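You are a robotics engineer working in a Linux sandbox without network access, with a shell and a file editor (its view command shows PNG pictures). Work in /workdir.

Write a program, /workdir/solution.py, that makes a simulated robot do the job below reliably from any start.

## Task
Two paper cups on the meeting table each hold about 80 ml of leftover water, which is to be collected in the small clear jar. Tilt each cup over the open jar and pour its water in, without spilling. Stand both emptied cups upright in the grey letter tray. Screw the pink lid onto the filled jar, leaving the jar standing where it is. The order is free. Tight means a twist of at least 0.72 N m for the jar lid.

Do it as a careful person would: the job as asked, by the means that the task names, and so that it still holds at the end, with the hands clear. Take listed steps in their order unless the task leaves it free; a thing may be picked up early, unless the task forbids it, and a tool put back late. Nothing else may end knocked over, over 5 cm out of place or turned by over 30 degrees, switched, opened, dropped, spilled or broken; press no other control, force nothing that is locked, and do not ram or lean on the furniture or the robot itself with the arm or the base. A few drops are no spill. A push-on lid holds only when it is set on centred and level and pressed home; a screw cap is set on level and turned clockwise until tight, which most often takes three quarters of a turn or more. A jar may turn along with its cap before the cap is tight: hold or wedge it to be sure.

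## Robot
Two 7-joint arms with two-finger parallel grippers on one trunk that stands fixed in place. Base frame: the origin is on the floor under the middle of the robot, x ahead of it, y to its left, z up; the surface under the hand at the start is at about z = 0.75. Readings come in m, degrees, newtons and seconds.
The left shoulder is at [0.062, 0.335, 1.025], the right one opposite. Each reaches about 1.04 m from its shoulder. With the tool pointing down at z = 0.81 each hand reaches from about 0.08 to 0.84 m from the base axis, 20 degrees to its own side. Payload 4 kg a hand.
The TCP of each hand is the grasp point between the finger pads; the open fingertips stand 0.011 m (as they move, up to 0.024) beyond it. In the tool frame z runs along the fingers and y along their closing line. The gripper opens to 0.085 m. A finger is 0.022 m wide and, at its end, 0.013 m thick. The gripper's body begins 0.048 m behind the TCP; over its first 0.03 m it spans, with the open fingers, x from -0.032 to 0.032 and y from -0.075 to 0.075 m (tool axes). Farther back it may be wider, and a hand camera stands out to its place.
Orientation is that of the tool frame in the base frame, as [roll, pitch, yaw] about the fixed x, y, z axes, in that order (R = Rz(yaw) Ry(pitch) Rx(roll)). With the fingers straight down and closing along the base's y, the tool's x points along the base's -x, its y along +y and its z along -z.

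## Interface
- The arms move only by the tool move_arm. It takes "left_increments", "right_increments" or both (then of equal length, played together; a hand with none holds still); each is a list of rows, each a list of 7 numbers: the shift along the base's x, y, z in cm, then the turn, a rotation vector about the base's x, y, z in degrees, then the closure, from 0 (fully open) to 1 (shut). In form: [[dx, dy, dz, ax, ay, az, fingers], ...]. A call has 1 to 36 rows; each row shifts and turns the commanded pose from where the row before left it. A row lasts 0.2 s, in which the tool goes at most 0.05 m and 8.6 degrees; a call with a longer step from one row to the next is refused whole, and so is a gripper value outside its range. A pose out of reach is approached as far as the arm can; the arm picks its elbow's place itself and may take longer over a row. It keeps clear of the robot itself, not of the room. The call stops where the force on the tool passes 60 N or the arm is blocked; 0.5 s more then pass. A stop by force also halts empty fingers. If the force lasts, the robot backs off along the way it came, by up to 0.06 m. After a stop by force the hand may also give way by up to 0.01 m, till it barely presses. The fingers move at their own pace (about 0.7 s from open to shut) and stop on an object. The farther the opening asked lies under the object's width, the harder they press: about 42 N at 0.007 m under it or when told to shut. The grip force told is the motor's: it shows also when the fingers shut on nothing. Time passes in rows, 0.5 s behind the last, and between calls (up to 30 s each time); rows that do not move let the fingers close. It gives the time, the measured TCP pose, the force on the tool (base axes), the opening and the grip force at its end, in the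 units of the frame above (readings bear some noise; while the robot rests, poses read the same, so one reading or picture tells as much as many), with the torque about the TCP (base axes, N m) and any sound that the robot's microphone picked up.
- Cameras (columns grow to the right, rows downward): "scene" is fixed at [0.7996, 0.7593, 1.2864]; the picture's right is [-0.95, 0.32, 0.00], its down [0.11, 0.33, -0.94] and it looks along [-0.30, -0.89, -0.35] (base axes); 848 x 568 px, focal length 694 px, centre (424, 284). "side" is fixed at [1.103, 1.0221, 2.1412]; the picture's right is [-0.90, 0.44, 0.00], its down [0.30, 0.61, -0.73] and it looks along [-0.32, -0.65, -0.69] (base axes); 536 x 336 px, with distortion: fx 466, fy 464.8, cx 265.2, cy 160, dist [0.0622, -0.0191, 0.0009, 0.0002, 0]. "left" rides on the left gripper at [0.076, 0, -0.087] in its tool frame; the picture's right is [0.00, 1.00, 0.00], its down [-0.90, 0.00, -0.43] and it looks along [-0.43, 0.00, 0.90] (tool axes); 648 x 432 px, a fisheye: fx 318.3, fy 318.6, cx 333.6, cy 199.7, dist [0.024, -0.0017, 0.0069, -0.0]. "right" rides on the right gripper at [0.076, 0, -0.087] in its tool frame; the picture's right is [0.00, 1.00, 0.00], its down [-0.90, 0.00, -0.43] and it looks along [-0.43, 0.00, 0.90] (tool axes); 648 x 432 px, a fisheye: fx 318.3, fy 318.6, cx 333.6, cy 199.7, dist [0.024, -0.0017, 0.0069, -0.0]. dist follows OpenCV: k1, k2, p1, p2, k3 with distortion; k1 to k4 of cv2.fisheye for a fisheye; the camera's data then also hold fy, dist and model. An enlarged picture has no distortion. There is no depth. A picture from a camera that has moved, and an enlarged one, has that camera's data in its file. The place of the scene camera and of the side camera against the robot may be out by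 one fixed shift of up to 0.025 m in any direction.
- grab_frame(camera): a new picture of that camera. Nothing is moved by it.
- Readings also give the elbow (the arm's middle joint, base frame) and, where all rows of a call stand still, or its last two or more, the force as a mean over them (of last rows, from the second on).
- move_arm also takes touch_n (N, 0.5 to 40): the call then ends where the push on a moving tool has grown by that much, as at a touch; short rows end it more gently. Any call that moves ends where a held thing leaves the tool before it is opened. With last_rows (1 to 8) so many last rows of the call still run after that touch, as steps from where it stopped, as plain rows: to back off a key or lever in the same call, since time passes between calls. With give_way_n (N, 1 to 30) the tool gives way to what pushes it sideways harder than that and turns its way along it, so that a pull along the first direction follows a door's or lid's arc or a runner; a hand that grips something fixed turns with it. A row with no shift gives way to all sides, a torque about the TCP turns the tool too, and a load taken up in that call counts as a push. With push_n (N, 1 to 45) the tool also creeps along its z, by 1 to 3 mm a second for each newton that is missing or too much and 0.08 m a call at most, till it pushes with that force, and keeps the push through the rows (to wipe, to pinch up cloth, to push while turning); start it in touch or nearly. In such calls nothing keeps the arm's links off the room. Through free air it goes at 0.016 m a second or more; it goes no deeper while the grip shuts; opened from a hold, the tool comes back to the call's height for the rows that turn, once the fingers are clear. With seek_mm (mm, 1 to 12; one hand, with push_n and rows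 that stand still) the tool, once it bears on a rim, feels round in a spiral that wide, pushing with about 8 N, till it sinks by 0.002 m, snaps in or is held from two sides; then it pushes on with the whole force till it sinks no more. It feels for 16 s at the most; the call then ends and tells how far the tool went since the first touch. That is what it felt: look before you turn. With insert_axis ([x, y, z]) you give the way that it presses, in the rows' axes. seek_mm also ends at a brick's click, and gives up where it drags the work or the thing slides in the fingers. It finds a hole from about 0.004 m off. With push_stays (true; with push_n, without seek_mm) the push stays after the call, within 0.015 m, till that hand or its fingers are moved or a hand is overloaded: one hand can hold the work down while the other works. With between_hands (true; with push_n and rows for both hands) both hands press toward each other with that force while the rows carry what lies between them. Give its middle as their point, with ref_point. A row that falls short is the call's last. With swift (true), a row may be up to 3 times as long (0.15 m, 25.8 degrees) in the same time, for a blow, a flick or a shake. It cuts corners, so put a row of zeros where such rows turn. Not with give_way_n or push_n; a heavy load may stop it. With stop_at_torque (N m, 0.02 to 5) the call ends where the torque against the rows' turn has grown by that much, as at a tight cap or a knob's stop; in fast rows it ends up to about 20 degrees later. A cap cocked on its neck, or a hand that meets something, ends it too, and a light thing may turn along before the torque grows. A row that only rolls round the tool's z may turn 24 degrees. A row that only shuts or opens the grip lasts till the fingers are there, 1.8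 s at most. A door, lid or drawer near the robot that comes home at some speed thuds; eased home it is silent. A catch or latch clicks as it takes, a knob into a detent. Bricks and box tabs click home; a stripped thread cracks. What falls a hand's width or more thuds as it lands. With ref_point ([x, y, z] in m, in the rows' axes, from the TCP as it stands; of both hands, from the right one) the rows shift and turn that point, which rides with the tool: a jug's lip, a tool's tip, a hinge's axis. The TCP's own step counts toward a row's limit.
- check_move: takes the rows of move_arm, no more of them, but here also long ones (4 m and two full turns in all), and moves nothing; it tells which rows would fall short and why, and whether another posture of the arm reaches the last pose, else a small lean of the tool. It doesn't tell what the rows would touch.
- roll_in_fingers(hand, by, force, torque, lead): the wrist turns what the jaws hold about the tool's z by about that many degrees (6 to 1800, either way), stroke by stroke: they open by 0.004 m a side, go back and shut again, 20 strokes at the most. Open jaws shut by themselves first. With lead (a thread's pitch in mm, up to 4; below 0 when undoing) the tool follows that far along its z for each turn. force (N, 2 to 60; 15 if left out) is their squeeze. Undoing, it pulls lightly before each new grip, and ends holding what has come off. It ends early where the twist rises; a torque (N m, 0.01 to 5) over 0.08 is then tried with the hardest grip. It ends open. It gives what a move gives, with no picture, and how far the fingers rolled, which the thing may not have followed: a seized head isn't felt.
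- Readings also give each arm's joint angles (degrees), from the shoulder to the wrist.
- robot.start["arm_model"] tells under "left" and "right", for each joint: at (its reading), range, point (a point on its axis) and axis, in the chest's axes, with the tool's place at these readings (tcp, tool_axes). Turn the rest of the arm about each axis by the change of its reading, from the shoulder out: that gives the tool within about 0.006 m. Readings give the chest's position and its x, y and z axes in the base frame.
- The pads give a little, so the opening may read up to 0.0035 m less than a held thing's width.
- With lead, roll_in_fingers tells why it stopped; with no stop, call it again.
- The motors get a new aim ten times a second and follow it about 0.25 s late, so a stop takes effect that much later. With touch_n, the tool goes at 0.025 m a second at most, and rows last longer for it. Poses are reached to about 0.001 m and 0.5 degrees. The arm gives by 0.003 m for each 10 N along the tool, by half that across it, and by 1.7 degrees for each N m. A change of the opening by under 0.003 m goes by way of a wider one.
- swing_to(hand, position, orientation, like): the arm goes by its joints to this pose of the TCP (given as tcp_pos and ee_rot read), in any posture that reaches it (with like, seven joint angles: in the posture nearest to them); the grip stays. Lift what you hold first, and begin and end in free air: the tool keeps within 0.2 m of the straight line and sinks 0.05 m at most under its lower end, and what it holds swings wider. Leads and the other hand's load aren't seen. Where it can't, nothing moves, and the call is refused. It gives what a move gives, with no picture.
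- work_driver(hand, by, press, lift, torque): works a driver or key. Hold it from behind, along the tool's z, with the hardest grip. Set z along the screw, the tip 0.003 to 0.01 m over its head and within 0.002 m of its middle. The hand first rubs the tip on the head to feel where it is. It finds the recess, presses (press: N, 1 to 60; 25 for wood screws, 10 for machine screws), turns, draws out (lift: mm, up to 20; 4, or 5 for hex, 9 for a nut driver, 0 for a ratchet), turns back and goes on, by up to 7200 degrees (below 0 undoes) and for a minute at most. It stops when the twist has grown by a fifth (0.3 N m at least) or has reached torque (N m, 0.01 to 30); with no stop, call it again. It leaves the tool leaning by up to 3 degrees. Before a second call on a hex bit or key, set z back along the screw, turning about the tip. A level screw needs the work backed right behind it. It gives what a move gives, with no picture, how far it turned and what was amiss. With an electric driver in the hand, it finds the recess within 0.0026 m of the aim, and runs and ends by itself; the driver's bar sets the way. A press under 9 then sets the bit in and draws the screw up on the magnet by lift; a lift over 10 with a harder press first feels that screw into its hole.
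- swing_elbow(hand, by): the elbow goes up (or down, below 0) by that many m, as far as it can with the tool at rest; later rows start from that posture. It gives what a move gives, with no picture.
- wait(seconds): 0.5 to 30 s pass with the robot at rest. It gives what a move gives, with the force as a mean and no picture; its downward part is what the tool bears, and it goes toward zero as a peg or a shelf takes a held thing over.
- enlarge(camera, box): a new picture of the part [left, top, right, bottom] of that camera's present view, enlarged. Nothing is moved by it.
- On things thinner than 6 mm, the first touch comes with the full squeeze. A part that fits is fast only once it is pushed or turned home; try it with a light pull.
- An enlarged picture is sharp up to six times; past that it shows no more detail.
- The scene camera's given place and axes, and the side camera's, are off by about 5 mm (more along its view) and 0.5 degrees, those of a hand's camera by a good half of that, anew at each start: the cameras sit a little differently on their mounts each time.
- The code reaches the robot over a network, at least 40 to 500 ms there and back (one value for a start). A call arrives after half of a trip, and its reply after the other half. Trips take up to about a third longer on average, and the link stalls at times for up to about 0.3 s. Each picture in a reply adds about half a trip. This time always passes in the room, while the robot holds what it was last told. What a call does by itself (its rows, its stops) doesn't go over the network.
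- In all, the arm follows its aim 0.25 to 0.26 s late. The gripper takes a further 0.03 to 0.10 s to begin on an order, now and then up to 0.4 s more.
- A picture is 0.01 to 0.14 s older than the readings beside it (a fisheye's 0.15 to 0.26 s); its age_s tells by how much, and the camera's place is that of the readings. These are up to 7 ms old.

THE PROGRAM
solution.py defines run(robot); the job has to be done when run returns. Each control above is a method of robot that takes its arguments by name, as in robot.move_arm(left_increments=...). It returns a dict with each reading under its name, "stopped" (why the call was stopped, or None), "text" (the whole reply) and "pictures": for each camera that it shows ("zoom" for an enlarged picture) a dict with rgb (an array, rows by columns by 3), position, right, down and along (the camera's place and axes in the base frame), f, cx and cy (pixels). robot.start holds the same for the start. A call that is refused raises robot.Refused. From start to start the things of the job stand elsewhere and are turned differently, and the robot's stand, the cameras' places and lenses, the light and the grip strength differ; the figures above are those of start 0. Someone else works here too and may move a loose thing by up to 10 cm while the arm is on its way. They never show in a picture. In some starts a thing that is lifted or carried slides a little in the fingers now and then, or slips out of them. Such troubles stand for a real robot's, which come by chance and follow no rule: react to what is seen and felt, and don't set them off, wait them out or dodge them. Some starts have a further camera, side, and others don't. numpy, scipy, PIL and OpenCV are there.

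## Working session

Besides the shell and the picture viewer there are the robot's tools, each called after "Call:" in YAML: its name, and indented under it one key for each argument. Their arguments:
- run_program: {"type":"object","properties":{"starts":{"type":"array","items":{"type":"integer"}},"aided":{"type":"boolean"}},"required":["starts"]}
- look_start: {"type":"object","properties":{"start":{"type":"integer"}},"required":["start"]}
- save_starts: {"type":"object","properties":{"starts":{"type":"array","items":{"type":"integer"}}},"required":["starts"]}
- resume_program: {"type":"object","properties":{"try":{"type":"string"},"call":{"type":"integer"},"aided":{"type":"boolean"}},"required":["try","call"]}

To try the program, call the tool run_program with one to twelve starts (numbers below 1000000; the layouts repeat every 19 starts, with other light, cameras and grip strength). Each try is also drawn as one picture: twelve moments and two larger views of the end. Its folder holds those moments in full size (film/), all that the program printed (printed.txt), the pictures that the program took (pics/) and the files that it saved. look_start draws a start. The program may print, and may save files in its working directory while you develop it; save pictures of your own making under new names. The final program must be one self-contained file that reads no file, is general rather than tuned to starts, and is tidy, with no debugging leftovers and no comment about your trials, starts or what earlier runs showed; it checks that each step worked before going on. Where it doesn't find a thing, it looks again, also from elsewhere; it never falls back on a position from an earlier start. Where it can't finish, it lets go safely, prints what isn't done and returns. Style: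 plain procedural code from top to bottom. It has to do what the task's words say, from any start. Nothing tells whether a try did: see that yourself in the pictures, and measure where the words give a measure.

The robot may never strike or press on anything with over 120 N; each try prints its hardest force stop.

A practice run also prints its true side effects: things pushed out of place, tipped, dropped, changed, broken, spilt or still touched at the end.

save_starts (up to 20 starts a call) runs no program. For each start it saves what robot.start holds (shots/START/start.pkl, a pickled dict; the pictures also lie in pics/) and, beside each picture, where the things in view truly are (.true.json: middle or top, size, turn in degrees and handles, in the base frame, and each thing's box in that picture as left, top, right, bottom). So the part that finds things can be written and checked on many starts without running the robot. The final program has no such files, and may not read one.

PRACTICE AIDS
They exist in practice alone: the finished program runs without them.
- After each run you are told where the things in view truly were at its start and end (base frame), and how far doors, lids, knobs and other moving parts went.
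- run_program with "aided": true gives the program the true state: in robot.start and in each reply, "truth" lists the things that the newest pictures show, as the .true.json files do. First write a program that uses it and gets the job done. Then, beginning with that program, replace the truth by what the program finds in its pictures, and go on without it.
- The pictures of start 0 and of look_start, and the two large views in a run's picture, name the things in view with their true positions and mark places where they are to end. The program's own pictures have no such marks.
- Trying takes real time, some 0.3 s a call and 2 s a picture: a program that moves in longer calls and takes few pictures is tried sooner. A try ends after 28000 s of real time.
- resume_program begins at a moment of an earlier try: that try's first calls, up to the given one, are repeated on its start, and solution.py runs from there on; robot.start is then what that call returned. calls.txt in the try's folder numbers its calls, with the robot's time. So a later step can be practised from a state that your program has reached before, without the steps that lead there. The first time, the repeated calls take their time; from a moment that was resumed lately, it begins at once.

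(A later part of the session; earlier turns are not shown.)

```bash
cd /workdir && cat src/50_plan.py src/60_move.py
```

```text
# ---------------------------------------------------------------- planning

def arm_links(hand, pose):
    """The wrist from the shoulder, and the directions of the upper arm and the forearm with the elbow up."""
    wrist = pose[..., :3] - HAND_LENGTH * frames(pose)[..., 2] - SHOULDER[hand]
    out, span = unit(wrist), length(wrist)[..., None]
    along = (UPPER_ARM ** 2 - FOREARM ** 2 + span ** 2) / (2 * span)
    elbow = along * out + np.sqrt((UPPER_ARM ** 2 - along ** 2).clip(1e-6)) * unit(UP - out * out[..., 2:])
    return wrist, unit(elbow), unit(wrist - elbow)


def wrist_angles(pose, upper, fore):
    """The wrist's joint angles. It is bent down for steep poses and up for flat ones, which keeps it off its limits."""
    hinge = unit(np.cross(upper, fore))
    m = np.stack([np.cross(hinge, fore), hinge, fore], -2) @ frames(pose) * [-1, -1, 1]
    side = np.where(pose[..., 4] > 60, 1, -1)
    return np.degrees([np.arctan2(side * m[..., 1, 2], side * m[..., 0, 2]), side * np.arccos(m[..., 2, 2].clip(-1, 1)),
                       np.arctan2(side * m[..., 2, 1], -side * m[..., 2, 0])])


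def joint_angles(hand, pose):
    """The joint angles for a pose with the elbow up."""
    wrist, upper, fore = arm_links(hand, pose)
    angles = np.array([bearing(wrist), np.degrees(np.arctan2(upper @ heading(bearing(wrist)), upper[2])), 0,
                       np.degrees(np.arccos(upper @ fore)), *wrist_angles(pose, upper, fore)])
    return angles * ([-1, 1, 1, 1, 1, 1, 1] if hand == "left" else [1, 1, -1, 1, -1, 1, -1])


def hand_balls(pose, gap, load=0.0):
    """Middles and radii of balls that fill the fingers, the hand with its fittings, the wrist and a load round the TCP."""
    y = gap / 2
    paired = np.array([[0, y + 0.005, 0.002, 0.011], [0, y + 0.008, -0.025, 0.014], [0, y + 0.012, -0.05, 0.02],
                       [0, y + 0.012, -0.08, 0.02], [-0.05, 0.015, -0.094, 0.006], [-0.05, 0.015, -0.124, 0.006],
                       [0.058, 0.025, -0.16, 0.025]])
    single = [[0, 0, -0.078, 0.032], [0, 0, -0.12, 0.04], [0, 0, -0.18, 0.046], [0, 0, -0.245, 0.046], [0, 0, -0.31, 0.06],
              [-0.04, 0, -0.101, 0.016], [0.086, 0, -0.094, 0.02], [0, 0, 0, load]]
    balls = np.concatenate([paired, paired * [1, -1, 1, 1], single])
    return pose[..., None, :3] + balls[:, :3] @ np.swapaxes(frames(pose), -1, -2), balls[:, 3]


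def clear_of(balls, start, stop, radius, height):
    """The least distance of balls from a wall along a line on the table; with no length, from a round thing."""
    middles, radii = balls
    offset, run = middles[..., :2] - start[:2], stop[:2] - start[:2]
    share = (offset @ run / (run @ run + 1e-12)).clip(0, 1)
    beside = length(offset - share[..., None] * run) - radius
    return (np.hypot(beside.clip(0), (middles[..., 2] - TABLE - height).clip(0)) - radii).min(-1)


def clearance(job, balls, besides):
    """The least distance of balls from the things, and from the chairs that may stand behind the table's edge."""
    outline = tray_outline(job.tray.at)
    walls = [(a, b, 0.002, TRAY_WALL) for a, b in zip(outline, outline[1:])]
    walls += [(thing.at, thing.at, thing.radius, thing.height) for thing in (*job.cups, job.jar, job.lid)
              if not any(thing is other for other in (*besides, *job.held.values()))]
    behind, left = heading(job.edge[0]) * (job.edge[1] - 0.35), heading(job.edge[0] + 90)
    walls.append((behind - 2 * left, behind + 2 * left, 0.1, 0.22))
    return np.min([clear_of(balls, *wall) for wall in walls], 0)


def crowding(room):
    return np.where(room > 0.002, 3 * np.exp(-room.clip(0) / 0.012), np.inf)


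def strain(hand, pose):
    """How near poses come to the arm's limits; infinite beyond them."""
    wrist, upper, fore = arm_links(hand, pose)
    span, (first, bend, last) = length(wrist), np.abs(wrist_angles(pose, upper, fore))
    twist = np.maximum(first, last) * np.minimum(bend / 30, 1)
    possible = (span > 0.27) & (span < 0.724) & (bend < 108) & (wrist[..., 0] > 0.08)
    return np.where(possible, ((span - 0.52) / 0.2) ** 4 + (bend / 100) ** 4 + (twist / 150) ** 8, np.inf)


def effort(job, hand, plans, gap, besides=(), load=0.0):
    """How awkward each plan is for an arm; infinite where it is out of reach or touches something."""
    room = clearance(job, hand_balls(line(plans[:, :-1], plans[:, 1:], 4), gap, load), besides).min((1, 2))
    askew = np.abs(plans[:, 0, 3] - bearing(plans[:, -1] - poses(SHOULDER[hand], 0, 0)))
    return strain(hand, plans).max(1) + crowding(room) + (askew / 90) ** 2


def azimuths(hand, spot, most):
    return bearing(at(spot, 0) - SHOULDER[hand]) + np.arange(-most, most + 1, 6.0)


def grip_plans(job, hand, thing, height, pitch, ahead):
    """Plans to come down behind a thing and put the open fingers round it, and their efforts."""
    grip = shifted(poses(at(thing.at, height), azimuths(hand, thing.at, 120), pitch), ahead)
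    before = shifted(grip, 0.08, 0.03)
    plans = np.stack([raised(before), before, grip], 1)
    return plans, effort(job, hand, plans, FULL_GAP, [thing]) + strain(hand, raised(grip))


def upright_hold():
    """The middle of the rim and the axis of a cup just gripped, in the tool frame."""
    return np.array([[CUP_AHEAD, 0, CUP_HEIGHT - CUP_GRIP], UP]) @ frames(poses(np.zeros(3), 0, CUP_PITCH))


def upright_pitch(hold):
    """The hand's pitch at which a held cup is upright."""
    return np.degrees(np.arctan2(-hold[1, 2], hold[1, 0]))


def pour_poses(jar, azimuth, side, hold):
    """The poses that roll a held cup to one side with its lip over the jar's mouth."""
    rise = hold[1, 2] ** 2
    roll = np.degrees(np.arccos((np.cos(np.radians(POUR[:, 0])) - rise) / (1 - rise)))
    pose = poses(np.zeros(3), np.asarray(azimuth)[..., None], upright_pitch(hold), side * roll)
    middle, axis = frames(pose) @ hold[0], frames(pose) @ hold[1]
    lip = middle + CUP_RIM * unit(axis * axis[..., 2:] - UP)
    pose[..., :3] = at(jar, JAR_HEIGHT) - POUR[:, 1:2] * heading(bearing(axis)) + POUR[:, 2:] * UP - lip
    return pose


def pour_plans(job, hand, cup, hold):
    plans = np.concatenate([pour_poses(job.jar.at, azimuths(hand, job.jar.at, 90), side, hold) for side in (1, -1)])
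    plans = np.concatenate([raised(plans[:, :1]) * [1, 1, 1, 1, 1, 0], plans], 1)
    return plans, effort(job, hand, plans, CUP_GAP, [cup, job.jar], load=0.06)


def stand_poses(spots, azimuth, lean, hold):
    """The poses at which a held cup, leaning away from the hand, stands on spots with the far edge of its foot."""
    pose = poses(spots + CUP_FOOT * heading(azimuth), azimuth, upright_pitch(hold) + lean)
    pose[..., :3] -= frames(pose) @ (hold[0] - CUP_HEIGHT * hold[1] + CUP_FOOT * unit(np.cross(hold[1], [0, 1, 0])))
    return pose


def stand_plans(job, hand, cup, hold, spots, leans=(0,)):
    """Plans to stand a held cup on one of the spots and draw the hand back, their efforts and their spots."""
    number, turns, leans = grid(np.arange(len(spots)), azimuths(hand, spots.mean(0), 84)[::2], leans).T
    spots = spots[number.astype(int)]
    stand = stand_poses(spots, turns, leans, hold)
    away = shifted(stand, 0.075, 0.035)
    plans = np.stack([raised(stand), stand, away, raised(away)], 1)
    others = [other.at for other in job.cups if other is not cup] + [job.jar.at, job.lid.at]
    room = np.min([length(spots[:, :2] - other) for other in others], 0) - 2 * CUP_RIM
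    return plans, effort(job, hand, plans, FULL_GAP, [cup]) + crowding(room) + 0.04 * leans, spots


def tray_plans(job, hand, cup, hold):
    inside = grid(np.linspace(-0.07, 0.07, 8), np.linspace(-0.115, 0.115, 13))
    plans, efforts, spots = stand_plans(job, hand, cup, hold, on_tray(job.tray.at, inside) + TRAY_FLOOR * UP, CUP_LEANS)
    margin = (TRAY_HALF - np.abs(inside)).min(1) - CUP_RIM
    return plans, efforts + np.repeat(crowding(margin), len(plans) // len(inside)), spots


def room_for_next(job, cup, spots):
    """For each spot of a cup in the tray, the least effort with which the other cup can then be stood there."""
    later = [other for other in job.cups if other is not cup and not other.stored]
    if not later:
        return 0.0
    first = best_hand(job, later[0])
    options = [tray_plans(job, hand, later[0], upright_hold()) for hand in (first, OTHER[first])]
    plans, efforts, places = (np.concatenate(parts) for parts in zip(*options))
    efforts[len(efforts) // 2:] += 5
    possible = np.isfinite(efforts)
    balls = hand_balls(plans[possible, 1:3], FULL_GAP)
    distinct, which = np.unique(spots, axis=0, return_inverse=True)
    rooms = [np.minimum(clear_of(balls, spot, spot, CUP_RIM, CUP_HEIGHT).min(1), length(places[possible] - spot) - 2 * CUP_RIM)
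             for spot in distinct]
    return (efforts[possible] + crowding(np.array(rooms))).min(1, initial=30)[which.ravel()]


def best_hand(job, cup):
    """The hand that can grip a cup and do most of what is left to do with it."""
    def burden(hand):
        grip = grip_plans(job, hand, cup, CUP_GRIP, CUP_PITCH, CUP_AHEAD)[1].min()
        pour = pour_plans(job, hand, cup, upright_hold())[1].min(initial=40) if cup.full else 0
        return grip + pour + tray_plans(job, hand, cup, upright_hold())[1].min(initial=20) + 3 * cup.tries[hand]

    return min(HANDS, key=burden)


def relay_spots(job, cup):
    """Spots on the table, between the cup and the jar and round them."""
    spots = (cup.at + job.jar.at) / 2 + square(0.2, 0.04)
    spots = spots[(spots @ heading(job.edge[0])[:2] > job.edge[1] + 0.1) & (length(spots - job.tray.at[:2]) > 0.28)]
    return at(spots, 0)


def grip_height(pitch):
    """How high the TCP is over the foot of a gripped lid; the corners of leaning fingers hang lower."""
    return LID_GRIP + 0.008 * np.cos(np.radians(pitch))


def turn_poses(spot, height, turns, pitch, offset):
    """Poses at these azimuths that keep a point of the tool frame over a spot, at a height."""
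    pose = poses(at(spot, height), turns, pitch)
    pose[..., :3] -= frames(pose) @ offset
    return pose


def stroke(job, hand, pitch, holder_pose):
    """The azimuths, in clockwise order, of the longest turn that a hand can make on the jar's lid."""
    turns = azimuths(hand, job.jar.at, 150)[::-1]
    pose = turn_poses(job.jar.at, LID_SEATED + LID_GRIP, turns, pitch, np.zeros(3))
    (ours, our_radii), (theirs, their_radii) = hand_balls(pose, LID_LOOSE), hand_balls(holder_pose, 2 * JAR_RADIUS)
    room = (length(ours[:, :, None] - theirs) - our_radii[:, None] - their_radii).min((1, 2))
    free = np.isfinite(strain(hand, pose) + strain(hand, shifted(pose, up=0.05))) & (room > 0)
    runs = np.split(turns, np.flatnonzero(~free))
    return max((run[np.isin(run, turns[free])] for run in runs), key=len)


# ---------------------------------------------------------------- moving

def need(condition, trouble):
    if not condition:
        raise RuntimeError(trouble)


def measured(job, hand):
    """The TCP and the tool's axes, as last read."""
    return np.array(job.now[hand + "_tcp_pos"]), Rotation.from_euler("xyz", job.now[hand + "_ee_rot"], degrees=True).as_matrix()


def gripping(job, hand):
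    return job.now[hand + "_gripper_force"] > 1.0 and job.now[hand + "_finger_gap"] > 0.05


def rows_for(job, hand, path):
    """The increments that lead from what a hand was last told through a path of poses."""
    points, axes = np.vstack([job.aim[hand][0], path[:, :3]]), np.concatenate([[job.aim[hand][1]], frames(path)])
    turns = Rotation.from_matrix(axes[1:] @ np.swapaxes(axes[:-1], 1, 2)).as_rotvec(degrees=True)
    rows = np.c_[100 * np.diff(points, axis=0), turns, np.full(len(path), 1 - job.gap[hand] / FULL_GAP)]
    return {hand + "_increments": rows.tolist()}


def divided(start, plan, speed, spin):
    """A plan cut into steps of at most this many metres and degrees."""
    path = [start]
    for goal in np.reshape(plan, (-1, 6)):
        change = goal - path[-1]
        count = int(np.ceil(max(length(change[:3]) / speed, np.abs(change[3:]).sum() / spin, 1e-3)))
        path.extend(line(path[-1], goal, count + 1)[1:])


def note_arrival(job, hand, path):
    """Keep track of where a hand is after a path. Gives why it stopped short, or None, and the pose's number."""
    tcp, axes = measured(job, hand)
    turns = Rotation.from_matrix(axes @ np.swapaxes(frames(path), 1, 2)).as_rotvec(degrees=True)
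    miss = length(path[:, :3] - tcp) + 0.002 * length(turns)
    trouble = job.now["stopped"] or ("out of reach" if miss[-1] > 0.02 else None)
    if trouble or "out of reach" in job.now["text"]:
        nearest = miss.argmin()
        job.pose[hand], job.aim[hand] = np.r_[tcp, path[nearest, 3:] + [turns[nearest, 2], 0, 0]], (tcp, axes)
    else:
        job.pose[hand], job.aim[hand] = path[-1], (path[-1, :3], frames(path[-1]))
    return trouble, miss.argmin() if trouble else len(path) - 1


def try_move(job, hand, plan, speed=0.035, spin=7.0, **options):
    """Follow a plan and come to rest. Gives why the arm stopped short, or None."""
    path = divided(job.pose[hand], plan, speed, spin)
    path = np.vstack([path, path[-1]])
    while len(path):
        part = np.array_split(path, (len(path) + 35) // 36)[0]
        job.now = job.robot.move_arm(**rows_for(job, hand, part), **options)
        trouble, reached = note_arrival(job, hand, part)
        if trouble and not ("left the tool" in trouble and gripping(job, hand)):
            return trouble
        path = path[reached + 1:]
    return None


def move(job, hand, plan, **pace):
    trouble = try_move(job, hand, plan, **pace)
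    need(not trouble, f"the {hand} arm stopped: {trouble}")


def set_gap(job, hand, gap):
    job.gap[hand] = gap
    job.now = job.robot.move_arm(**{hand + "_increments": [[0.0] * 6 + [1 - gap / FULL_GAP]]})


def route(hand, start, goal, height):
    """A way between two poses: up to a height, round the shoulder and down."""
    ends = raised(np.array([start, goal]), height)
    wrists = (ends[:, :3] - HAND_LENGTH * frames(ends)[..., 2] - SHOULDER[hand])[:, :2]
    way = line(*ends, 9)
    wrist = SHOULDER[hand] + np.linspace(*length(wrists), 9)[:, None] * heading(np.linspace(*bearing(wrists), 9))
    way[:, :2] = (wrist + HAND_LENGTH * frames(way)[..., 2])[:, :2]
    return np.vstack([way, goal])


def travel(job, hand, goal, height=TRAVEL):
    move(job, hand, route(hand, job.pose[hand], goal, height))


def in_reach(job, hand, plan, height=TRAVEL):
    """Whether the arm can go to a plan's beginning and follow it from there."""
    path = divided(job.pose[hand], np.vstack([route(hand, job.pose[hand], plan[0], height), plan]), 0.02, 5)
    path = path[np.linspace(0, len(path) - 1, 36).round().astype(int)]
    return "fall short" not in job.robot.check_move(**rows_for(job, hand, path))["text"]


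def choose(job, hand, plans, efforts, height=TRAVEL):
    """The number of the easiest plan that the arm can follow."""
    efforts = efforts.copy()
    for _ in range(15):
        best = efforts.argmin()
        if not np.isfinite(efforts[best]):
            break
        if in_reach(job, hand, plans[best], height):
            return best
        efforts += 2 * np.exp(-length(plans[:, -1, 3:] - plans[best, -1, 3:]) / 15)
        efforts[best] = np.inf
    raise RuntimeError(f"the {hand} arm finds no way")


def wrist_pose(hand, wrist, inward, pitch):
    """The pose with the wrist so far ahead of, outside and above the shoulder, and the fingers turned inward."""
    pose = poses(SHOULDER[hand] + np.multiply(wrist, [1, SIDE[hand], 1]), -inward * SIDE[hand], pitch)
    pose[:3] += HAND_LENGTH * frames(pose)[:, 2]
    return pose


def park_pose(hand, glance=GLANCES[0]):
    """A pose high up at a hand's own side, from which its camera overlooks the table."""
    return wrist_pose(hand, [0.15, 0.26, 0.36], *glance)


def swing(job, hand, pose):
    """Go to a pose by the joints, which brings the elbow up. Gives whether it could be done."""
    try:
        job.now = job.robot.swing_to(hand=hand, position=pose[:3].tolist(), like=joint_angles(hand, pose).tolist(),
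                                     orientation=Rotation.from_matrix(frames(pose)).as_euler("xyz", degrees=True).tolist())
    except job.robot.Refused:
        return False
    return not note_arrival(job, hand, pose[None])[0]


def unwind(job, hand, pitch):
    """Straighten the wrist high in front of the shoulder, and from there bend it to a pitch by the joints."""
    straight, bent = (wrist_pose(hand, [0.4, 0.05, 0.25], 0, angle) for angle in (30, pitch))
    try_move(job, hand, route(hand, job.pose[hand], straight, TRAVEL))
    if not swing(job, hand, bent):
        move(job, hand, bent)


def park(job, hand):
    if not np.allclose(job.pose[hand], park_pose(hand)):
        unwind(job, hand, 5)
        travel(job, hand, park_pose(hand))
```

```bash
cd /workdir && cat src/70_look.py src/80_cups.py src/85_lid.py src/90_run.py
```

```text
# ---------------------------------------------------------------- looking

def look(job, hand):
    """A new view from a hand's camera, placed by the hand's reading and by where the view shows the pads."""
    view = with_features(job.robot.grab_frame(camera=hand)["pictures"][hand])
    if job.gap[hand] == FULL_GAP and job.mount[hand][1] < 0.55:
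        job.mount[hand] = max(job.mount[hand], camera_place(view), key=lambda found: found[1])
    tcp, axes = measured(job, hand)
    view.update(tcp=tcp, axes=axes, position=tcp + axes @ job.mount[hand][0])
    if any(job.held.get(hand) is cup for cup in job.cups):
        middle, axis = upright_hold() @ axes.T
        outline = project(view, oval(tcp + middle, axis, axes[:, 1], CUP_RIM + 0.004, 0))
        cv2.fillConvexPoly(view["grey"], cv2.convexHull(outline.astype(np.int32)), np.nan)
    return view


def loose_things(job):
    return [thing for thing in (job.jar, job.lid, *job.cups, job.tray) if not any(thing is held for held in job.held.values())]


def unclaimed(job, thing, spots):
    """The spots at which no other cup is known to stand."""
    for cup in job.cups:
        if cup is not thing and cup.at is not None and not any(cup is held for held in job.held.values()):
            spots = spots[length(spots - cup.at) > 0.06]
    return spots


def search_table(job, thing, views):
    """Where on the whole table the views show a thing best, and the fit."""
    spots = square(1.1, 0.02 if thing is job.tray else 0.007) + [0.3, 0.1]
    spots = spots[(spots @ heading(job.edge[0])[:2] > job.edge[1]) & (length(spots) < 1.35)]
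    if thing is job.tray:
        patches = at(spots[:, None] + square(0.08, 0.04), 0)
        grey = np.nan_to_num([sample(view["grey"], project(view, patches)).mean(1) for view in views]).max(0)
        return find_tray(views, spots[np.argsort(-grey)[:120]], np.arange(0, 360, 12))
    return find_round(thing.fit, views, showing(views, *thing.sign, unclaimed(job, thing, spots)), 0.007)


def survey(job, least=1):
    """Look over the table from the free hands, from ever new angles, until no thing is missing."""
    views = []
    for count, glance in enumerate(GLANCES, 1):
        for hand in HANDS:
            if hand not in job.held:
                travel(job, hand, park_pose(hand, glance))
                views.append(look(job, hand))
        if count < least:
            continue
        for thing in loose_things(job):
            if thing.at is None:
                place, fit = search_table(job, thing, views)
                thing.at = place if fit > thing.sure else None
                if thing is job.jar and thing.at is not None and least > 1:
                    job.edge = find_table_edge(views, at(place, 0))
        missing = [thing.name for thing in loose_things(job) if thing.at is None]
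        if not missing:
            break
    for hand in HANDS:
        if hand not in job.held:
            travel(job, hand, park_pose(hand))
    need(not missing, "nowhere to be seen: " + ", ".join(missing))


def track(job, thing, view):
    """Look for a thing round its last place and bring that up to date. Gives whether the view shows it."""
    if thing is job.tray:
        place, fit = find_tray([view], thing.at[:2] + square(0.12, 0.02), thing.at[2] + np.arange(-30, 31, 10), thing.at)
    else:
        place, fit = find_round(thing.fit, [view], unclaimed(job, thing, thing.at + square(0.12, 0.006)), 0.006, thing.base)
    shift, near = length((place - thing.at)[:2]), length(at(place, 0) - view["position"]) < 0.45
    seen = fit > thing.sure * (1 if shift > 0.025 else 0.55)
    if seen and (near or shift > 0.025):
        thing.at = place
    return seen


def as_planned(job, hand, target, slack=0.012):
    """Look at all things again, and search for a small target if it is gone. Gives whether nothing has moved."""
    things = loose_things(job)
    before = [thing.at for thing in things]
    own, other = look(job, hand), look(job, OTHER[hand])
    for thing in things:
        if not track(job, thing, own) and not track(job, thing, other) and thing is target is not job.tray:
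            thing.at = None
            survey(job)
            return False
    return all(length((thing.at - old)[:2]) < (slack if thing is target else 0.025) for thing, old in zip(things, before))


# ---------------------------------------------------------------- the cups

def reach_round(job, hand, thing, height, pitch, ahead):
    """Put the open fingers round a standing thing, looking at it from above and from close by."""
    for _ in range(6):
        plans, efforts = grip_plans(job, hand, thing, height, pitch, ahead)
        plan = plans[choose(job, hand, plans, efforts)]
        travel(job, hand, plan[0])
        if not as_planned(job, hand, thing):
            continue
        move(job, hand, plan[1], speed=0.025)
        old = thing.at
        if not track(job, thing, look(job, hand)) or length(thing.at - old) > 0.012:
            continue
        grip = shifted(poses(at(thing.at, height), plan[2, 3], pitch), ahead)
        move(job, hand, [shifted(grip, 0.06, 0.015), shifted(grip, 0.025), grip], speed=0.012)
        return
    raise RuntimeError(f"the {thing.name} wasn't found in one place for long enough")


def cup_hold(job, hand):
    """How the cup sits in the fingers now: the middle of its rim and its axis, in the tool frame."""
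    hold, fit = find_held_cup(look(job, hand), upright_hold(), CUP_GIVE * job.now[hand + "_gripper_force"])
    need(gripping(job, hand) and fit > 0.2, "the cup has slipped from the fingers")
    return hold


def pick_cup(job, hand, cup):
    reach_round(job, hand, cup, CUP_GRIP + cup.base, CUP_PITCH, CUP_AHEAD)
    for gap in (CUP_GAP, CUP_GAP - 0.0035):
        set_gap(job, hand, gap)
        if job.now[hand + "_gripper_force"] > 3.5:
            break
    need(gripping(job, hand), "the fingers shut beside the cup")
    job.held[hand] = cup
    move(job, hand, shifted(job.pose[hand], up=0.02), speed=0.008)
    cup_hold(job, hand)
    move(job, hand, raised(job.pose[hand]), speed=0.025)


def weight(job, hand):
    job.now = job.robot.wait(seconds=2.0)
    return -job.now[hand + "_mean force"][2]


def pour(job, hand, cup):
    """Empty the held cup into the jar."""
    for _ in range(6):
        hold = cup_hold(job, hand)
        plans, efforts = pour_plans(job, hand, cup, hold)
        plan = plans[choose(job, hand, plans, efforts)]
        azimuth, side = plan[1, 3], np.sign(plan[1, 5])
        travel(job, hand, plan[0])
        move(job, hand, plan[1], spin=5)
        if as_planned(job, hand, job.jar):
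            move(job, hand, pour_poses(job.jar.at, azimuth, side, hold)[1], speed=0.02)
            full, old = weight(job, hand), job.jar.at
            if track(job, job.jar, look(job, hand)) and length(job.jar.at - old) < 0.012:
                path = pour_poses(job.jar.at, azimuth, side, cup_hold(job, hand))
                move(job, hand, path[1:3], speed=0.01, spin=4)
                move(job, hand, path[3:], spin=2.2)
                job.now = job.robot.wait(seconds=2.5)
                move(job, hand, path[:0:-1], spin=4)
                cup.full = False
                print('weight', round(full - weight(job, hand), 2))
        move(job, hand, plan[1::-1])
        if not cup.full:
            return
    raise RuntimeError("the cup couldn't be brought over the jar")


def stands_in_tray(job, cup):
    sides = heading(job.tray.at[2] + np.array([0, 90]))[:, :2]
    return bool((np.abs(sides @ (cup.at - job.tray.at[:2])) < TRAY_HALF - CUP_FOOT).all())


def inspect_tray(job, hand):
    """Look at the tray from close by, while no cup blocks the view."""
    spot = at(job.tray.at, TRAVEL)
    plans = shifted(poses(spot, azimuths(hand, spot, 90), 20), 0.2)[:, None].repeat(2, 1)
    efforts = effort(job, hand, plans, FULL_GAP)
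    if np.isfinite(efforts.min()):
        travel(job, hand, plans[efforts.argmin(), 0])
        track(job, job.tray, look(job, hand))
        print('tray', job.tray.at.round(4))


def stand_cup(job, hand, cup, in_tray):
    """Stand the held cup in the tray, or else on the table where the other hand can take it."""
    for _ in range(6):
        hold = cup_hold(job, hand)
        if in_tray:
            plans, efforts, spots = tray_plans(job, hand, cup, hold)
            efforts = efforts + room_for_next(job, cup, spots)
        else:
            plans, efforts, spots = stand_plans(job, hand, cup, hold, relay_spots(job, cup))
            efforts = efforts + ((length(spots - SHOULDER[OTHER[hand]]) - 0.7) / 0.15) ** 2
        best = choose(job, hand, plans, efforts)
        travel(job, hand, plans[best, 0])
        if not as_planned(job, hand, job.tray, 0.008):
            continue
        azimuth, lean = plans[best, 1, 3], plans[best, 1, 4] - upright_pitch(hold)
        stand = stand_poses(spots[best], azimuth, lean, cup_hold(job, hand))
        move(job, hand, shifted(stand, up=TRAY_WALL + 0.02), speed=0.025)
        if try_move(job, hand, shifted(stand, up=0.008), speed=0.005, touch_n=3):
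            move(job, hand, raised(job.pose[hand]), speed=0.02)
            continue
        stand = stand_poses(spots[best], azimuth, lean, cup_hold(job, hand))
        try_move(job, hand, shifted(stand, up=-0.012), speed=0.0015, touch_n=1.5)
        set_gap(job, hand, FULL_GAP)
        del job.held[hand]
        cup.at, cup.base = spots[best, :2], spots[best, 2] - TABLE
        move(job, hand, shifted(job.pose[hand], 0.075, 0.035), speed=0.006)
        move(job, hand, raised(job.pose[hand]), speed=0.025)
        as_planned(job, hand, cup)
        cup.stored = not cup.full and stands_in_tray(job, cup)
        return
    raise RuntimeError("no free place was found for the cup")


def clear_cup(job, cup):
    """Take a cup as far on its way, over the jar to the tray, as one hand can."""
    hand = best_hand(job, cup)
    inspect_tray(job, hand)
    pick_cup(job, hand, cup)
    if cup.full and np.isfinite(pour_plans(job, hand, cup, upright_hold())[1].min()):
        pour(job, hand, cup)
    stand_cup(job, hand, cup, not cup.full and np.isfinite(tray_plans(job, hand, cup, upright_hold())[1].min()))
    park(job, hand)


# ---------------------------------------------------------------- the lid

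def lid_hold(job, hand, view):
    """Where the middle of the held lid's lower edge is, in the tool frame."""
    foot, fit = find_lid(view, view["tcp"] - LID_GRIP * UP)
    need(gripping(job, hand) and fit > 0.5, "the lid has slipped from the fingers")
    return (foot - view["tcp"]) @ view["axes"]


def pick_lid(job, hand, pitch):
    unwind(job, hand, 70)
    for _ in range(6):
        grip = poses(at(job.lid.at, grip_height(pitch)), azimuths(hand, job.lid.at, 120), pitch)
        plans = np.stack([raised(grip, LID_TRAVEL), grip], 1)
        plan = plans[choose(job, hand, plans, effort(job, hand, plans, FULL_GAP, [job.lid]))]
        travel(job, hand, plan[0])
        if not as_planned(job, hand, job.lid):
            continue
        grip, old = np.r_[job.lid.at, plan[1, 2:]], job.lid.at
        move(job, hand, shifted(grip, up=0.04), speed=0.025)
        if not track(job, job.lid, look(job, hand)) or length(job.lid.at - old) > 0.012:
            continue
        grip[:2] = job.lid.at
        move(job, hand, [shifted(grip, up=0.025), grip], speed=0.008)
        set_gap(job, hand, 0.0)
        need(gripping(job, hand), "the fingers shut beside the lid")
        job.held[hand] = job.lid
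        move(job, hand, shifted(grip, up=0.03), speed=0.012)
        lid_hold(job, hand, look(job, hand))
        return
    raise RuntimeError("the lid wasn't found in one place for long enough")


def hold_jar(job, hand):
    reach_round(job, hand, job.jar, JAR_GRIP, JAR_PITCH, JAR_AHEAD)
    track(job, job.jar, look(job, hand))
    move(job, hand, shifted(poses(at(job.jar.at, JAR_GRIP), job.pose[hand][3], JAR_PITCH), JAR_AHEAD))
    set_gap(job, hand, 0.0)
    need(gripping(job, hand), "the fingers shut beside the jar")
    job.held[hand] = job.jar


def seat_lid(job, hand, azimuth, pitch):
    """Set the lid over the jar's neck, down to the thread, and let it settle. Gives the middle of its lower edge."""
    for _ in range(4):
        travel(job, hand, poses(at(job.jar.at, 0.155), azimuth, pitch), LID_TRAVEL)
        view = look(job, hand)
        offset = lid_hold(job, hand, view)
        jar, fit = find_round(jar_fit, [view], job.jar.at + square(0.015, 0.002), 0.002)
        jar = jar if fit > 0.2 else job.jar.at
        aim = jar - (view["tcp"] - job.pose[hand][:3])[:2]
        move(job, hand, turn_poses(aim, JAR_HEIGHT + 0.008, azimuth, pitch, offset), speed=0.012)
        try_move(job, hand, turn_poses(aim, LID_SEATED - 0.004, azimuth, pitch, offset), speed=0.0015, touch_n=5)
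        tcp, axes = measured(job, hand)
        print('touch', (tcp + axes @ offset).round(4), 'jar', jar.round(4), round(fit, 2))
        if (tcp + axes @ offset)[2] > TABLE + LID_SEATED + 0.002:
            still = rows_for(job, hand, job.pose[hand][None])
            job.now = job.robot.move_arm(**still, push_n=8, seek_mm=5, insert_axis=[0, 0, -1])
            job.aim[hand] = measured(job, hand)
            job.pose[hand] = np.r_[job.aim[hand][0], job.pose[hand][3:]]
            print('seek', (job.aim[hand][0] + axes @ offset).round(4), job.now[hand + '_ft_force'], job.now['text'][-250:])
        set_gap(job, hand, LID_LOOSE)
        move(job, hand, shifted(job.pose[hand], up=0.004))
        foot, fit = find_lid(look(job, hand), at(jar, LID_SEATED))
        print('settled', foot.round(4), round(fit, 2))
        need(fit > 0.5, "the lid has fallen off the jar")
        move(job, hand, poses(foot + grip_height(pitch) * UP, azimuth, pitch))
        set_gap(job, hand, 0.0)
        need(gripping(job, hand), "the fingers have lost the lid")
        if foot[2] < TABLE + LID_SEATED + 0.004:
            return foot
    raise RuntimeError("the lid doesn't go over the jar's neck")


def screw_lid(job, hand, foot, turns, pitch):
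    """Turn the seated lid clockwise, stroke by stroke, and from the first resistance on in small steps, until it is tight."""
    turned, resisted, twist = 0.0, None, 0.0

    def on_thread(start, stop, press):
        way = np.linspace(start, stop, int(abs(stop - start) / 6) + 2)
        sunk = press + THREAD_LEAD * (turned + (start - way).clip(0)) / 360
        return poses(foot + (grip_height(pitch) - sunk[:, None]) * UP, way, pitch)

    while twist < TIGHT and turned < 1100 and (resisted is None or turned < resisted + 90):
        start = job.pose[hand][3]
        if start - turns[-1] < 5:
            set_gap(job, hand, LID_LOOSE)
            move(job, hand, on_thread(start, turns[0], 0))
            set_gap(job, hand, 0.0)
            need(gripping(job, hand), "the fingers have lost the lid")
            continue
        if resisted is not None:
            move(job, hand, on_thread(start, start - 5, 0.001))
        elif try_move(job, hand, on_thread(start, turns[-1], 0.0015), spin=6, stop_at_torque=0.4):
            resisted = turned + start - job.pose[hand][3]
        turned += start - job.pose[hand][3]
        twist = job.now[hand + "_moment"][2]
        if resisted is None and twist > 0.4:
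            resisted = turned
        elif resisted is not None and turned > resisted + 40 and twist < 0.25:
            resisted = None
        print('turned', round(turned), 'twist', twist, job.now[hand + '_ft_force'], job.now[OTHER[hand] + '_moment'][2], job.now[hand + '_tcp_pos'], (job.now['stopped'] or '')[60:])
    need(twist > TIGHT_ENOUGH, "the lid doesn't get tight")


def release_jar(job, hand):
    set_gap(job, hand, FULL_GAP)
    del job.held[hand]
    move(job, hand, shifted(job.pose[hand], 0.08, 0.03), speed=0.015)


def close_jar(job):
    """Hold the jar with the farther hand and screw the lid on with the nearer one."""
    hand = min(HANDS, key=lambda hand: length(at(job.jar.at, 0) - SHOULDER[hand]))
    holder = OTHER[hand]
    plans, efforts = grip_plans(job, holder, job.jar, JAR_GRIP, JAR_PITCH, JAR_AHEAD)
    pitch = max((90, 80, 72, 65), key=lambda pitch: min(len(stroke(job, hand, pitch, plans[efforts.argmin(), -1])), 25))
    pick_lid(job, hand, pitch)
    aside = at(job.jar.at, LID_TRAVEL) + 0.22 * heading(job.edge[0] + 90 * SIDE[hand])
    travel(job, hand, poses(aside, bearing(aside - SHOULDER[hand]), pitch), LID_TRAVEL)
    hold_jar(job, holder)

    turns = stroke(job, hand, pitch, job.pose[holder])
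    while len(turns) > 4 and not in_reach(job, hand, poses(at(job.jar.at, LID_SEATED + LID_GRIP), turns, pitch), LID_TRAVEL):
        turns = turns[2:-2]
    need(len(turns) > 4, "there is no room to turn the lid")
    print('stroke', pitch, turns[0], turns[-1])
    screw_lid(job, hand, seat_lid(job, hand, turns[0], pitch), turns, pitch)

    set_gap(job, hand, LID_LOOSE)
    del job.held[hand]
    job.lid.at, job.lid.base = job.jar.at, LID_SEATED - 0.003
    move(job, hand, raised(job.pose[hand], LID_TRAVEL), speed=0.015)
    set_gap(job, hand, FULL_GAP)
    seen = track(job, job.lid, look(job, hand))
    park(job, hand)
    release_jar(job, holder)
    park(job, holder)
    need(seen and length(job.lid.at - job.jar.at) < 0.01, "the lid isn't seen on the jar")
    job.closed = True


# ---------------------------------------------------------------- the job

def new_job(robot):
    """What is known of the robot and the things; a thing's place is None while it is missing."""
    def thing(name, fit, sign, radius, height, **more):
        return SimpleNamespace(name=name, at=None, base=0.0, fit=fit, sign=sign, sure=0.5, radius=radius, height=height, **more)

    pink, tan = ("pink", 0.04, 25, 0.05), ("tan", 0.05, 9, 0.08)
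    return SimpleNamespace(
        robot=robot, now=robot.start, pose={}, aim={}, held={}, gap=dict.fromkeys(HANDS, FULL_GAP),
        mount=dict.fromkeys(HANDS, (CAMERA_MOUNT, 0.2)), edge=(0.0, 0.0), closed=False,
        cups=[thing("cup", cup_fit, tan, CUP_RIM, CUP_HEIGHT, full=True, stored=False, tries=dict.fromkeys(HANDS, 0)) for _ in range(2)],
        jar=thing("jar", jar_fit, pink, JAR_RADIUS, JAR_HEIGHT), lid=thing("lid", lid_fit, pink, LID_RADIUS, LID_HEIGHT),
        tray=SimpleNamespace(name="tray", at=None, sure=0.4))


def unfold(job):
    """Bring both hands up, with the cameras on top."""
    for hand in HANDS:
        look(job, hand)
    for hand in HANDS * 2:
        if hand not in job.pose:
            swing(job, hand, poses(np.array([0.45, 0.36 * SIDE[hand], 1.2]), 0, 90))
    need(len(job.pose) == 2, "an arm can't be brought into its posture")
    for hand in HANDS:
        park(job, hand)


def run(robot):
    job = new_job(robot)
    unfold(job)
    survey(job, least=3)
    print('found', [(t.name, t.at.round(3)) for t in loose_things(job)], job.edge)
    for cup in sorted(job.cups, key=lambda cup: length(cup.at - job.jar.at)):
        while not cup.stored:
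            clear_cup(job, cup)
    close_jar(job)
    print('done', job.now['t'])
```

```bash
cd /workdir && cat dev/t4.py dev/trace.py dev/summ.py build.sh dev/ov.py; ls runs shots | head -120
```

```text
import sys,time; sys.path[:0]=['dev','.']
from data import *; G=lib(); globals().update(G)
import cv2
np.set_printoptions(suppress=True,linewidth=200,precision=2)
F=frames(poses(np.zeros(3),0,CUP_PITCH))
def held(d):
    for v in run_views(d,G):
        if abs(v['gap']-CUP_GAP)<.005 and v['gap']!=LID_LOOSE and v['truth']:
            o=[o for o in v['truth'] if 'cup' in o['name'] and length(np.array(o['centre'])-v['tcp'])<.06]
            if o: yield v,(np.array(o[0]['centre'])-v['tcp'])@v['axes']@F.T*1e3+[-2,0,8]
if __name__=='__main__':
  ims=[];E=[]
  for d in sys.argv[1:]:
    for v,t in held(d):
        w=load(v,G); h,fit=find_held_cup(w,upright_hold(),CUP_GIVE*v['force'])
        e=(h[0]-.056*h[1]-upright_hold()[0]+.056*upright_hold()[1])@F.T*1e3-t; lean=upright_pitch(h)-CUP_PITCH; E.append([*e,lean,fit])
        if abs(lean)>4 or abs(e).max()>3.5 or fit<.35:
            print(d,v['t'],e,round(lean,1),round(fit,2)); im=w['rgb'][...,::-1].copy()
            for p in project(w,oval(v['tcp']+v['axes']@h[0],v['axes']@h[1],v['axes'][:,1],CUP_RIM,CUP_GIVE*v['force'])): cv2.circle(im,tuple(p.astype(int)),1,(0,0,255),-1)
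            ims.append(im)
  E=np.array(E); print(len(E),'mean',E.mean(0),'sd',E.std(0),'min fit',E[:,4].min().round(2))
  ims=(ims+[ims[0]*0]*6)[:6]
  cv2.imwrite('v/a.png',cv2.resize(np.vstack([np.hstack(ims[:3]),np.hstack(ims[3:])]),None,fx=.8,fy=.8,interpolation=cv2.INTER_AREA))


# ---- development tracing (not part of the final program)
import pickle as _pk, time as _tm
_log = []
_out = open('trace.txt', 'w', buffering=1)
_print = print
def print(*a):
    _print(*a, file=_out)
    if str(a[0]).startswith(('Not', 'Trouble', 'The ', 'done')): _print(*a)
def _wrap(name, show):
    f = globals()[name]
    def g(job, *a, **k):
        r = f(job, *a, **k)
        try: show(job, a, r)
        except Exception as e: print('trace', name, e)
        return r
    globals()[name] = g
def _keep(job, a, v):
    _log.append(dict(truth=_truth[0], force=job.now[a[0] + '_gripper_force'], read_gap=job.now[a[0] + '_finger_gap'], t=job.now['t'], hand=a[0], gap=job.gap[a[0]], **{k: x for k, x in v.items() if k not in ('rgb', 'light', 'pink', 'tan', 'grey', 'colour')}))
    _pk.dump(_log, open('views.pkl', 'wb'))
_wrap('look', _keep)
def _h(job, a, r):
    F = frames(poses(np.zeros(3), 0, CUP_PITCH))
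    print(job.now['t'], 'hold', a[0], ((r[0] - upright_hold()[0]) @ F.T * 1e3).round(1), 'lean', round(np.degrees(np.arctan2(-r[1, 2], r[1, 0])), 1), 'fit', _last[0], 'grip', job.now[a[0] + '_finger_gap'], job.now[a[0] + '_gripper_force'])
_last = [0]
_fr = find_held_cup
def find_held_cup(*a):
    r = _fr(*a); _last[0] = round(r[1], 2); return r
_wrap('cup_hold', _h)
_wrap('choose', lambda job, a, r: print(job.now['t'], 'plan', a[0], a[1][r, -1].round(2), 'effort', a[2][r].round(1), 'best', a[2].min().round(1)))
_wrap('try_move', lambda job, a, r: r and print(job.now['t'], 'STOP', a[0], r[:90], job.pose[a[0]].round(3), job.now[a[0] + '_ft_force']))
_wrap('as_planned', lambda job, a, r: print(job.now['t'], 'as_planned', a[1].name, r, a[1].at.round(4)))
_wrap('swing', lambda job, a, r: r or print('swing failed', a))
_wrap('in_reach', lambda job, a, r: r or print('   not in reach', a[1][-1].round(2), job.now[a[0] + '_joint angles']))
_wrap('survey', lambda job, a, r: print(job.now['t'], 'survey done'))
_st = search_table
def search_table(job, thing, views):
    r = _st(job, thing, views); print('search', thing.name, r[0].round(3), round(r[1], 2)); return r
_tr = track
def track(job, thing, view):
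    old = thing.at; r = _tr(job, thing, view)
    if length((thing.at - old)[:2]) > .015: print('   MOVED', thing.name, old.round(3), thing.at.round(3))
    return r
np.set_printoptions(suppress=True, linewidth=200)
_truth = [None]
_nj = new_job
class _Proxy:
    def __init__(self, r): self._r = r
    def __getattr__(self, k): return getattr(self._r, k)
    def grab_frame(self, **k):
        r = self._r.grab_frame(**k); _truth[0] = r.get('truth'); return r
    def move_arm(self, **k):
        t = self.t; r = self._r.move_arm(**k); self.t = r['t']
        h = 'left' if 'left_increments' in k else 'right'
        n = len(k[h + '_increments'])
        _print(r['t'], h, n, 'rows', r[h + '_tcp_pos'], 'elbow', r[h + '_elbow'], r[h + '_joint angles'], 'F', r[h + '_ft_force'], r[h + '_finger_gap'], r[h + '_gripper_force'], [l for l in r['text'].split('\n') if not l.startswith(('t:', 'left_', 'right_', 'chest', 'left joints', 'right joints'))], file=_moves)
        return r
    t = 0
_moves = open('moves.txt', 'w', buffering=1)
def new_job(robot): return _nj(_Proxy(robot))
def _true(job, hand, name):
    tcp, axes = measured(job, hand)
    o = [o for o in _truth[0] or [] if name in o['name'] and length(np.array(o['centre']) - tcp) < .05]
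    return (o[0], ((np.array(o[0]['centre']) - tcp) @ axes @ frames(poses(np.zeros(3), 0, job.pose[hand][4] if name == 'lid' else CUP_PITCH)).T * 1e3).round(1), o[0]['tilt']) if o else None
_wrap('cup_hold', lambda job, a, r: _truth[0] and print('      true', _true(job, a[0], 'cup')[1:], 'pitch/roll', job.pose[a[0]][4:].round()))
_wrap('lid_hold', lambda job, a, r: print(job.now['t'], 'lid hold', (frames(poses(np.zeros(3), 0, job.pose[a[0]][4])) @ r * 1e3).round(1), _truth[0] and _true(job, a[0], 'lid')[1:]))
import sys,re,numpy as np
for d in sys.argv[1:]:
    Q=[];E=[];notes=[]
    for l in open(d+'/moves.txt'):
        m=re.match(r'(\S+) (\w+) (\d+) rows (\[.*?\]) elbow (\[.*?\]) (\[.*?\]) F (\[.*?\]) (\S+) (\S+) (.*)',l)
        Q.append(eval(m[6])); E.append(eval(m[5])[2])
        if m[10]!='[]' and not re.search('as much as was asked|torque grew',m[10]): notes.append(m[1]+m[2][0]+' '+re.sub(r'approached as far as the arm can: |\(1 is at the shoulder\)|; the commanded.*','',m[10])[2:130])
    Q=np.abs(Q); T=open(d+'/trace.txt').read()
    H=np.array([[float(x) for x in (*m[0].split(),m[1],m[2],m[3])] for m in re.findall(r'hold \w+ \[([^\]]*)\] lean (\S+) fit (\S+) grip \S+ (\S+)',T)])
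    tw=re.findall(r'turned (\d+) twist (\S+)',T)
    print(d[5:],'elbow',min(E),'q3567',Q[:,[2,4,5,6]].max(0).round(),'w',' '.join(re.findall(r'weight (\S+)',T)),'ahead %.0f..%.0f up %.0f..%.0f lean %.0f..%.0f fit %.2f F %.1f..%.1f'%(H[:,0].min(),H[:,0].max(),H[:,2].min(),H[:,2].max(),H[:,3].min(),H[:,3].max(),H[:,4].min(),H[:,5].min(),H[:,5].max()) if len(H) else '',
      'lid',re.findall(r'lid hold (\[[^\]]*\])',T)[-1:],'seek' if 'seek' in T else '',tw[-1:] )
    for n in notes: print('     ',n)
    for l in T.split('\n'):
        if re.search('MOVED|not in reach|swing failed|Trouble|Not done|False',l): print('     ',l[:150])
#!/bin/sh
cd /workdir; cat src/*.py > solution.py; [ "$1" = final ] || cat dev/trace.py >> solution.py; python -c "import ast;ast.parse(open('solution.py').read())"; wc -l solution.py
import sys; sys.path[:0]=['dev','.']
from data import *; G=lib(); globals().update(G)
import cv2
np.set_printoptions(suppress=True,linewidth=200,precision=4)
def pick(d,t,hand=None):
    return min((v for v in run_views('runs/'+d,G) if hand in (None,v['hand'])),key=lambda v:abs(v['t']-t))
def draw(im,w,P,c):
    for p in project(w,np.reshape(P,(-1,3))):
        if np.isfinite(p).all() and abs(p).max()<2000: cv2.circle(im,tuple(p.round().astype(int)),1,c,-1)
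def tray_pts(t):
    O=tray_outline(np.array(t,float)); L=line(O[:-1],O[1:],14); return np.concatenate([L,L+TRAY_WALL*UP])
def save(ims,n=2,f=1):
    ims=ims+[ims[0]*0]*(-len(ims)%n)
    cv2.imwrite('v/a.png',cv2.resize(np.vstack([np.hstack(ims[i:i+n]) for i in range(0,len(ims),n)]),None,fx=f,fy=f,interpolation=cv2.INTER_AREA))
runs:
002_start7
003_start9
004_start9
005_start9
006_start9
007_start9
008_start9
009_start19
009_start20
009_start21
009_start22
009_start23
009_start24
009_start25
009_start26
009_start27
009_start28
010_start29
010_start30
010_start31
010_start32
010_start33
010_start34
010_start35
010_start36
010_start37
011_start28
012_start19
012_start24
012_start28
012_start30
013_start19
013_start24
013_start28
013_start30
014_start24
014_start28
014_start30
014_start33
014_start34
014_start37
015_start0

shots:
0
1
10
11
12
13
14
15
16
17
18
2
3
4
5
6
7
8
9
```

```bash
cd /workdir && cat dev/data.py; ./build.sh; time python dev/t4.py runs/013_* runs/014_*
```

```text
import pickle, glob, json, numpy as np
def lib(*upto):
    import os
    src=''.join(open(f).read() for f in sorted(glob.glob('/workdir/src/*.py')))
    g={}; exec(compile(src,'lib','exec'),g); return g
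def truth(n):
    T={}
    for f in glob.glob(f'/workdir/shots/{n%19}/pics/*.true.json'):
        for o in json.load(open(f))['things']:
            if 'top' in o: T['tray']=np.array([*o['top'][:2],o['yaw']])
            elif 'cup' in o['name']: T.setdefault('cups',set()).add(tuple(o['centre'][:2]))
            elif o['name']=='jar lid': T['lid']=np.array(o['centre'][:2])
            elif o['name']=='plastic jar': T['jar']=np.array(o['centre'][:2])
    T['cups']=np.array(sorted(T['cups']))
    if 'lid' not in T: T['lid']=np.array({5:(.67,-.1),6:(.62,-.1),14:(.62,-.05)}[n%19])
    return T
def survey(n):
    return pickle.load(open(glob.glob(f'/workdir/runs/0[01][09]_start{n}/log.pkl')[0],'rb'))
def views(n,g,start=True):
    from base0 import pose
    M=pickle.load(open('/workdir/dev/mount.pkl','rb')); V=[]
    for t,r in survey(n):
        for h in ('left','right'):
            if h in r['pictures'] and (start or t!='start'):
                p,R=pose(r,h); V.append(dict(g['with_features'](r['pictures'][h]),position=p+R@M[n,h],hand=h,raw=r['pictures'][h]['position'],R=R))
    return V
def run_views(d,g):
    import cv2
    L=pickle.load(open(d+'/views.pkl','rb')); F=[f for f in sorted(glob.glob(d+'/pics/*.png')) if not f.split('/')[-1].startswith('000') and ('left' in f or 'right' in f)]
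    assert len(F)==len(L),(len(F),len(L))
    return [dict(v,file=f) for v,f in zip(L,F)]
def load(v,g):
    import cv2
    return g['with_features'](dict(v,rgb=cv2.imread(v['file'])[...,::-1]))
1146 solution.py
runs/013_start19 233.1 [ 0.62  0.8  -6.28] -2.2 0.47
runs/013_start19 241.2 [  3.5    0.29 -14.11] -3.7 0.44
runs/014_start28 163.9 [-2.15 -0.45  3.5 ] -8.4 0.86
runs/014_start28 225.2 [ 1.31 -0.59 -4.63] -0.9 0.47
runs/014_start28 231.4 [ 0.75 -0.4  -4.11] -0.9 0.48
runs/014_start28 231.4 [ 0.84 -0.39 -4.03] -0.8 0.48
runs/014_start28 262.4 [ 0.79 -0.53  0.22] -4.0 0.63
runs/014_start28 271.1 [-0.35 -0.59  0.07] -4.2 0.71
runs/014_start33 108.7 [ 0.83 -0.62 -6.14] -2.6 0.51
runs/014_start33 114.0 [-2.33 -0.39  7.8 ] 0.2 0.52
runs/014_start33 151.1 [  2.32   0.9  -11.17] -3.7 0.46
runs/014_start33 151.1 [  2.11   0.53 -10.32] -3.7 0.45
runs/014_start37 282.3 [  2.25  -0.16 -13.84] -3.7 0.43
runs/014_start37 291.9 [  2.49   0.44 -12.34] -3.5 0.47
173 mean [-0.26 -0.23 -0.13 -1.07  0.58] sd [0.8  0.55 2.55 0.98 0.08] min fit 0.39
real	1m3.804s
user	1m3.328s
sys	0m3.336s
```

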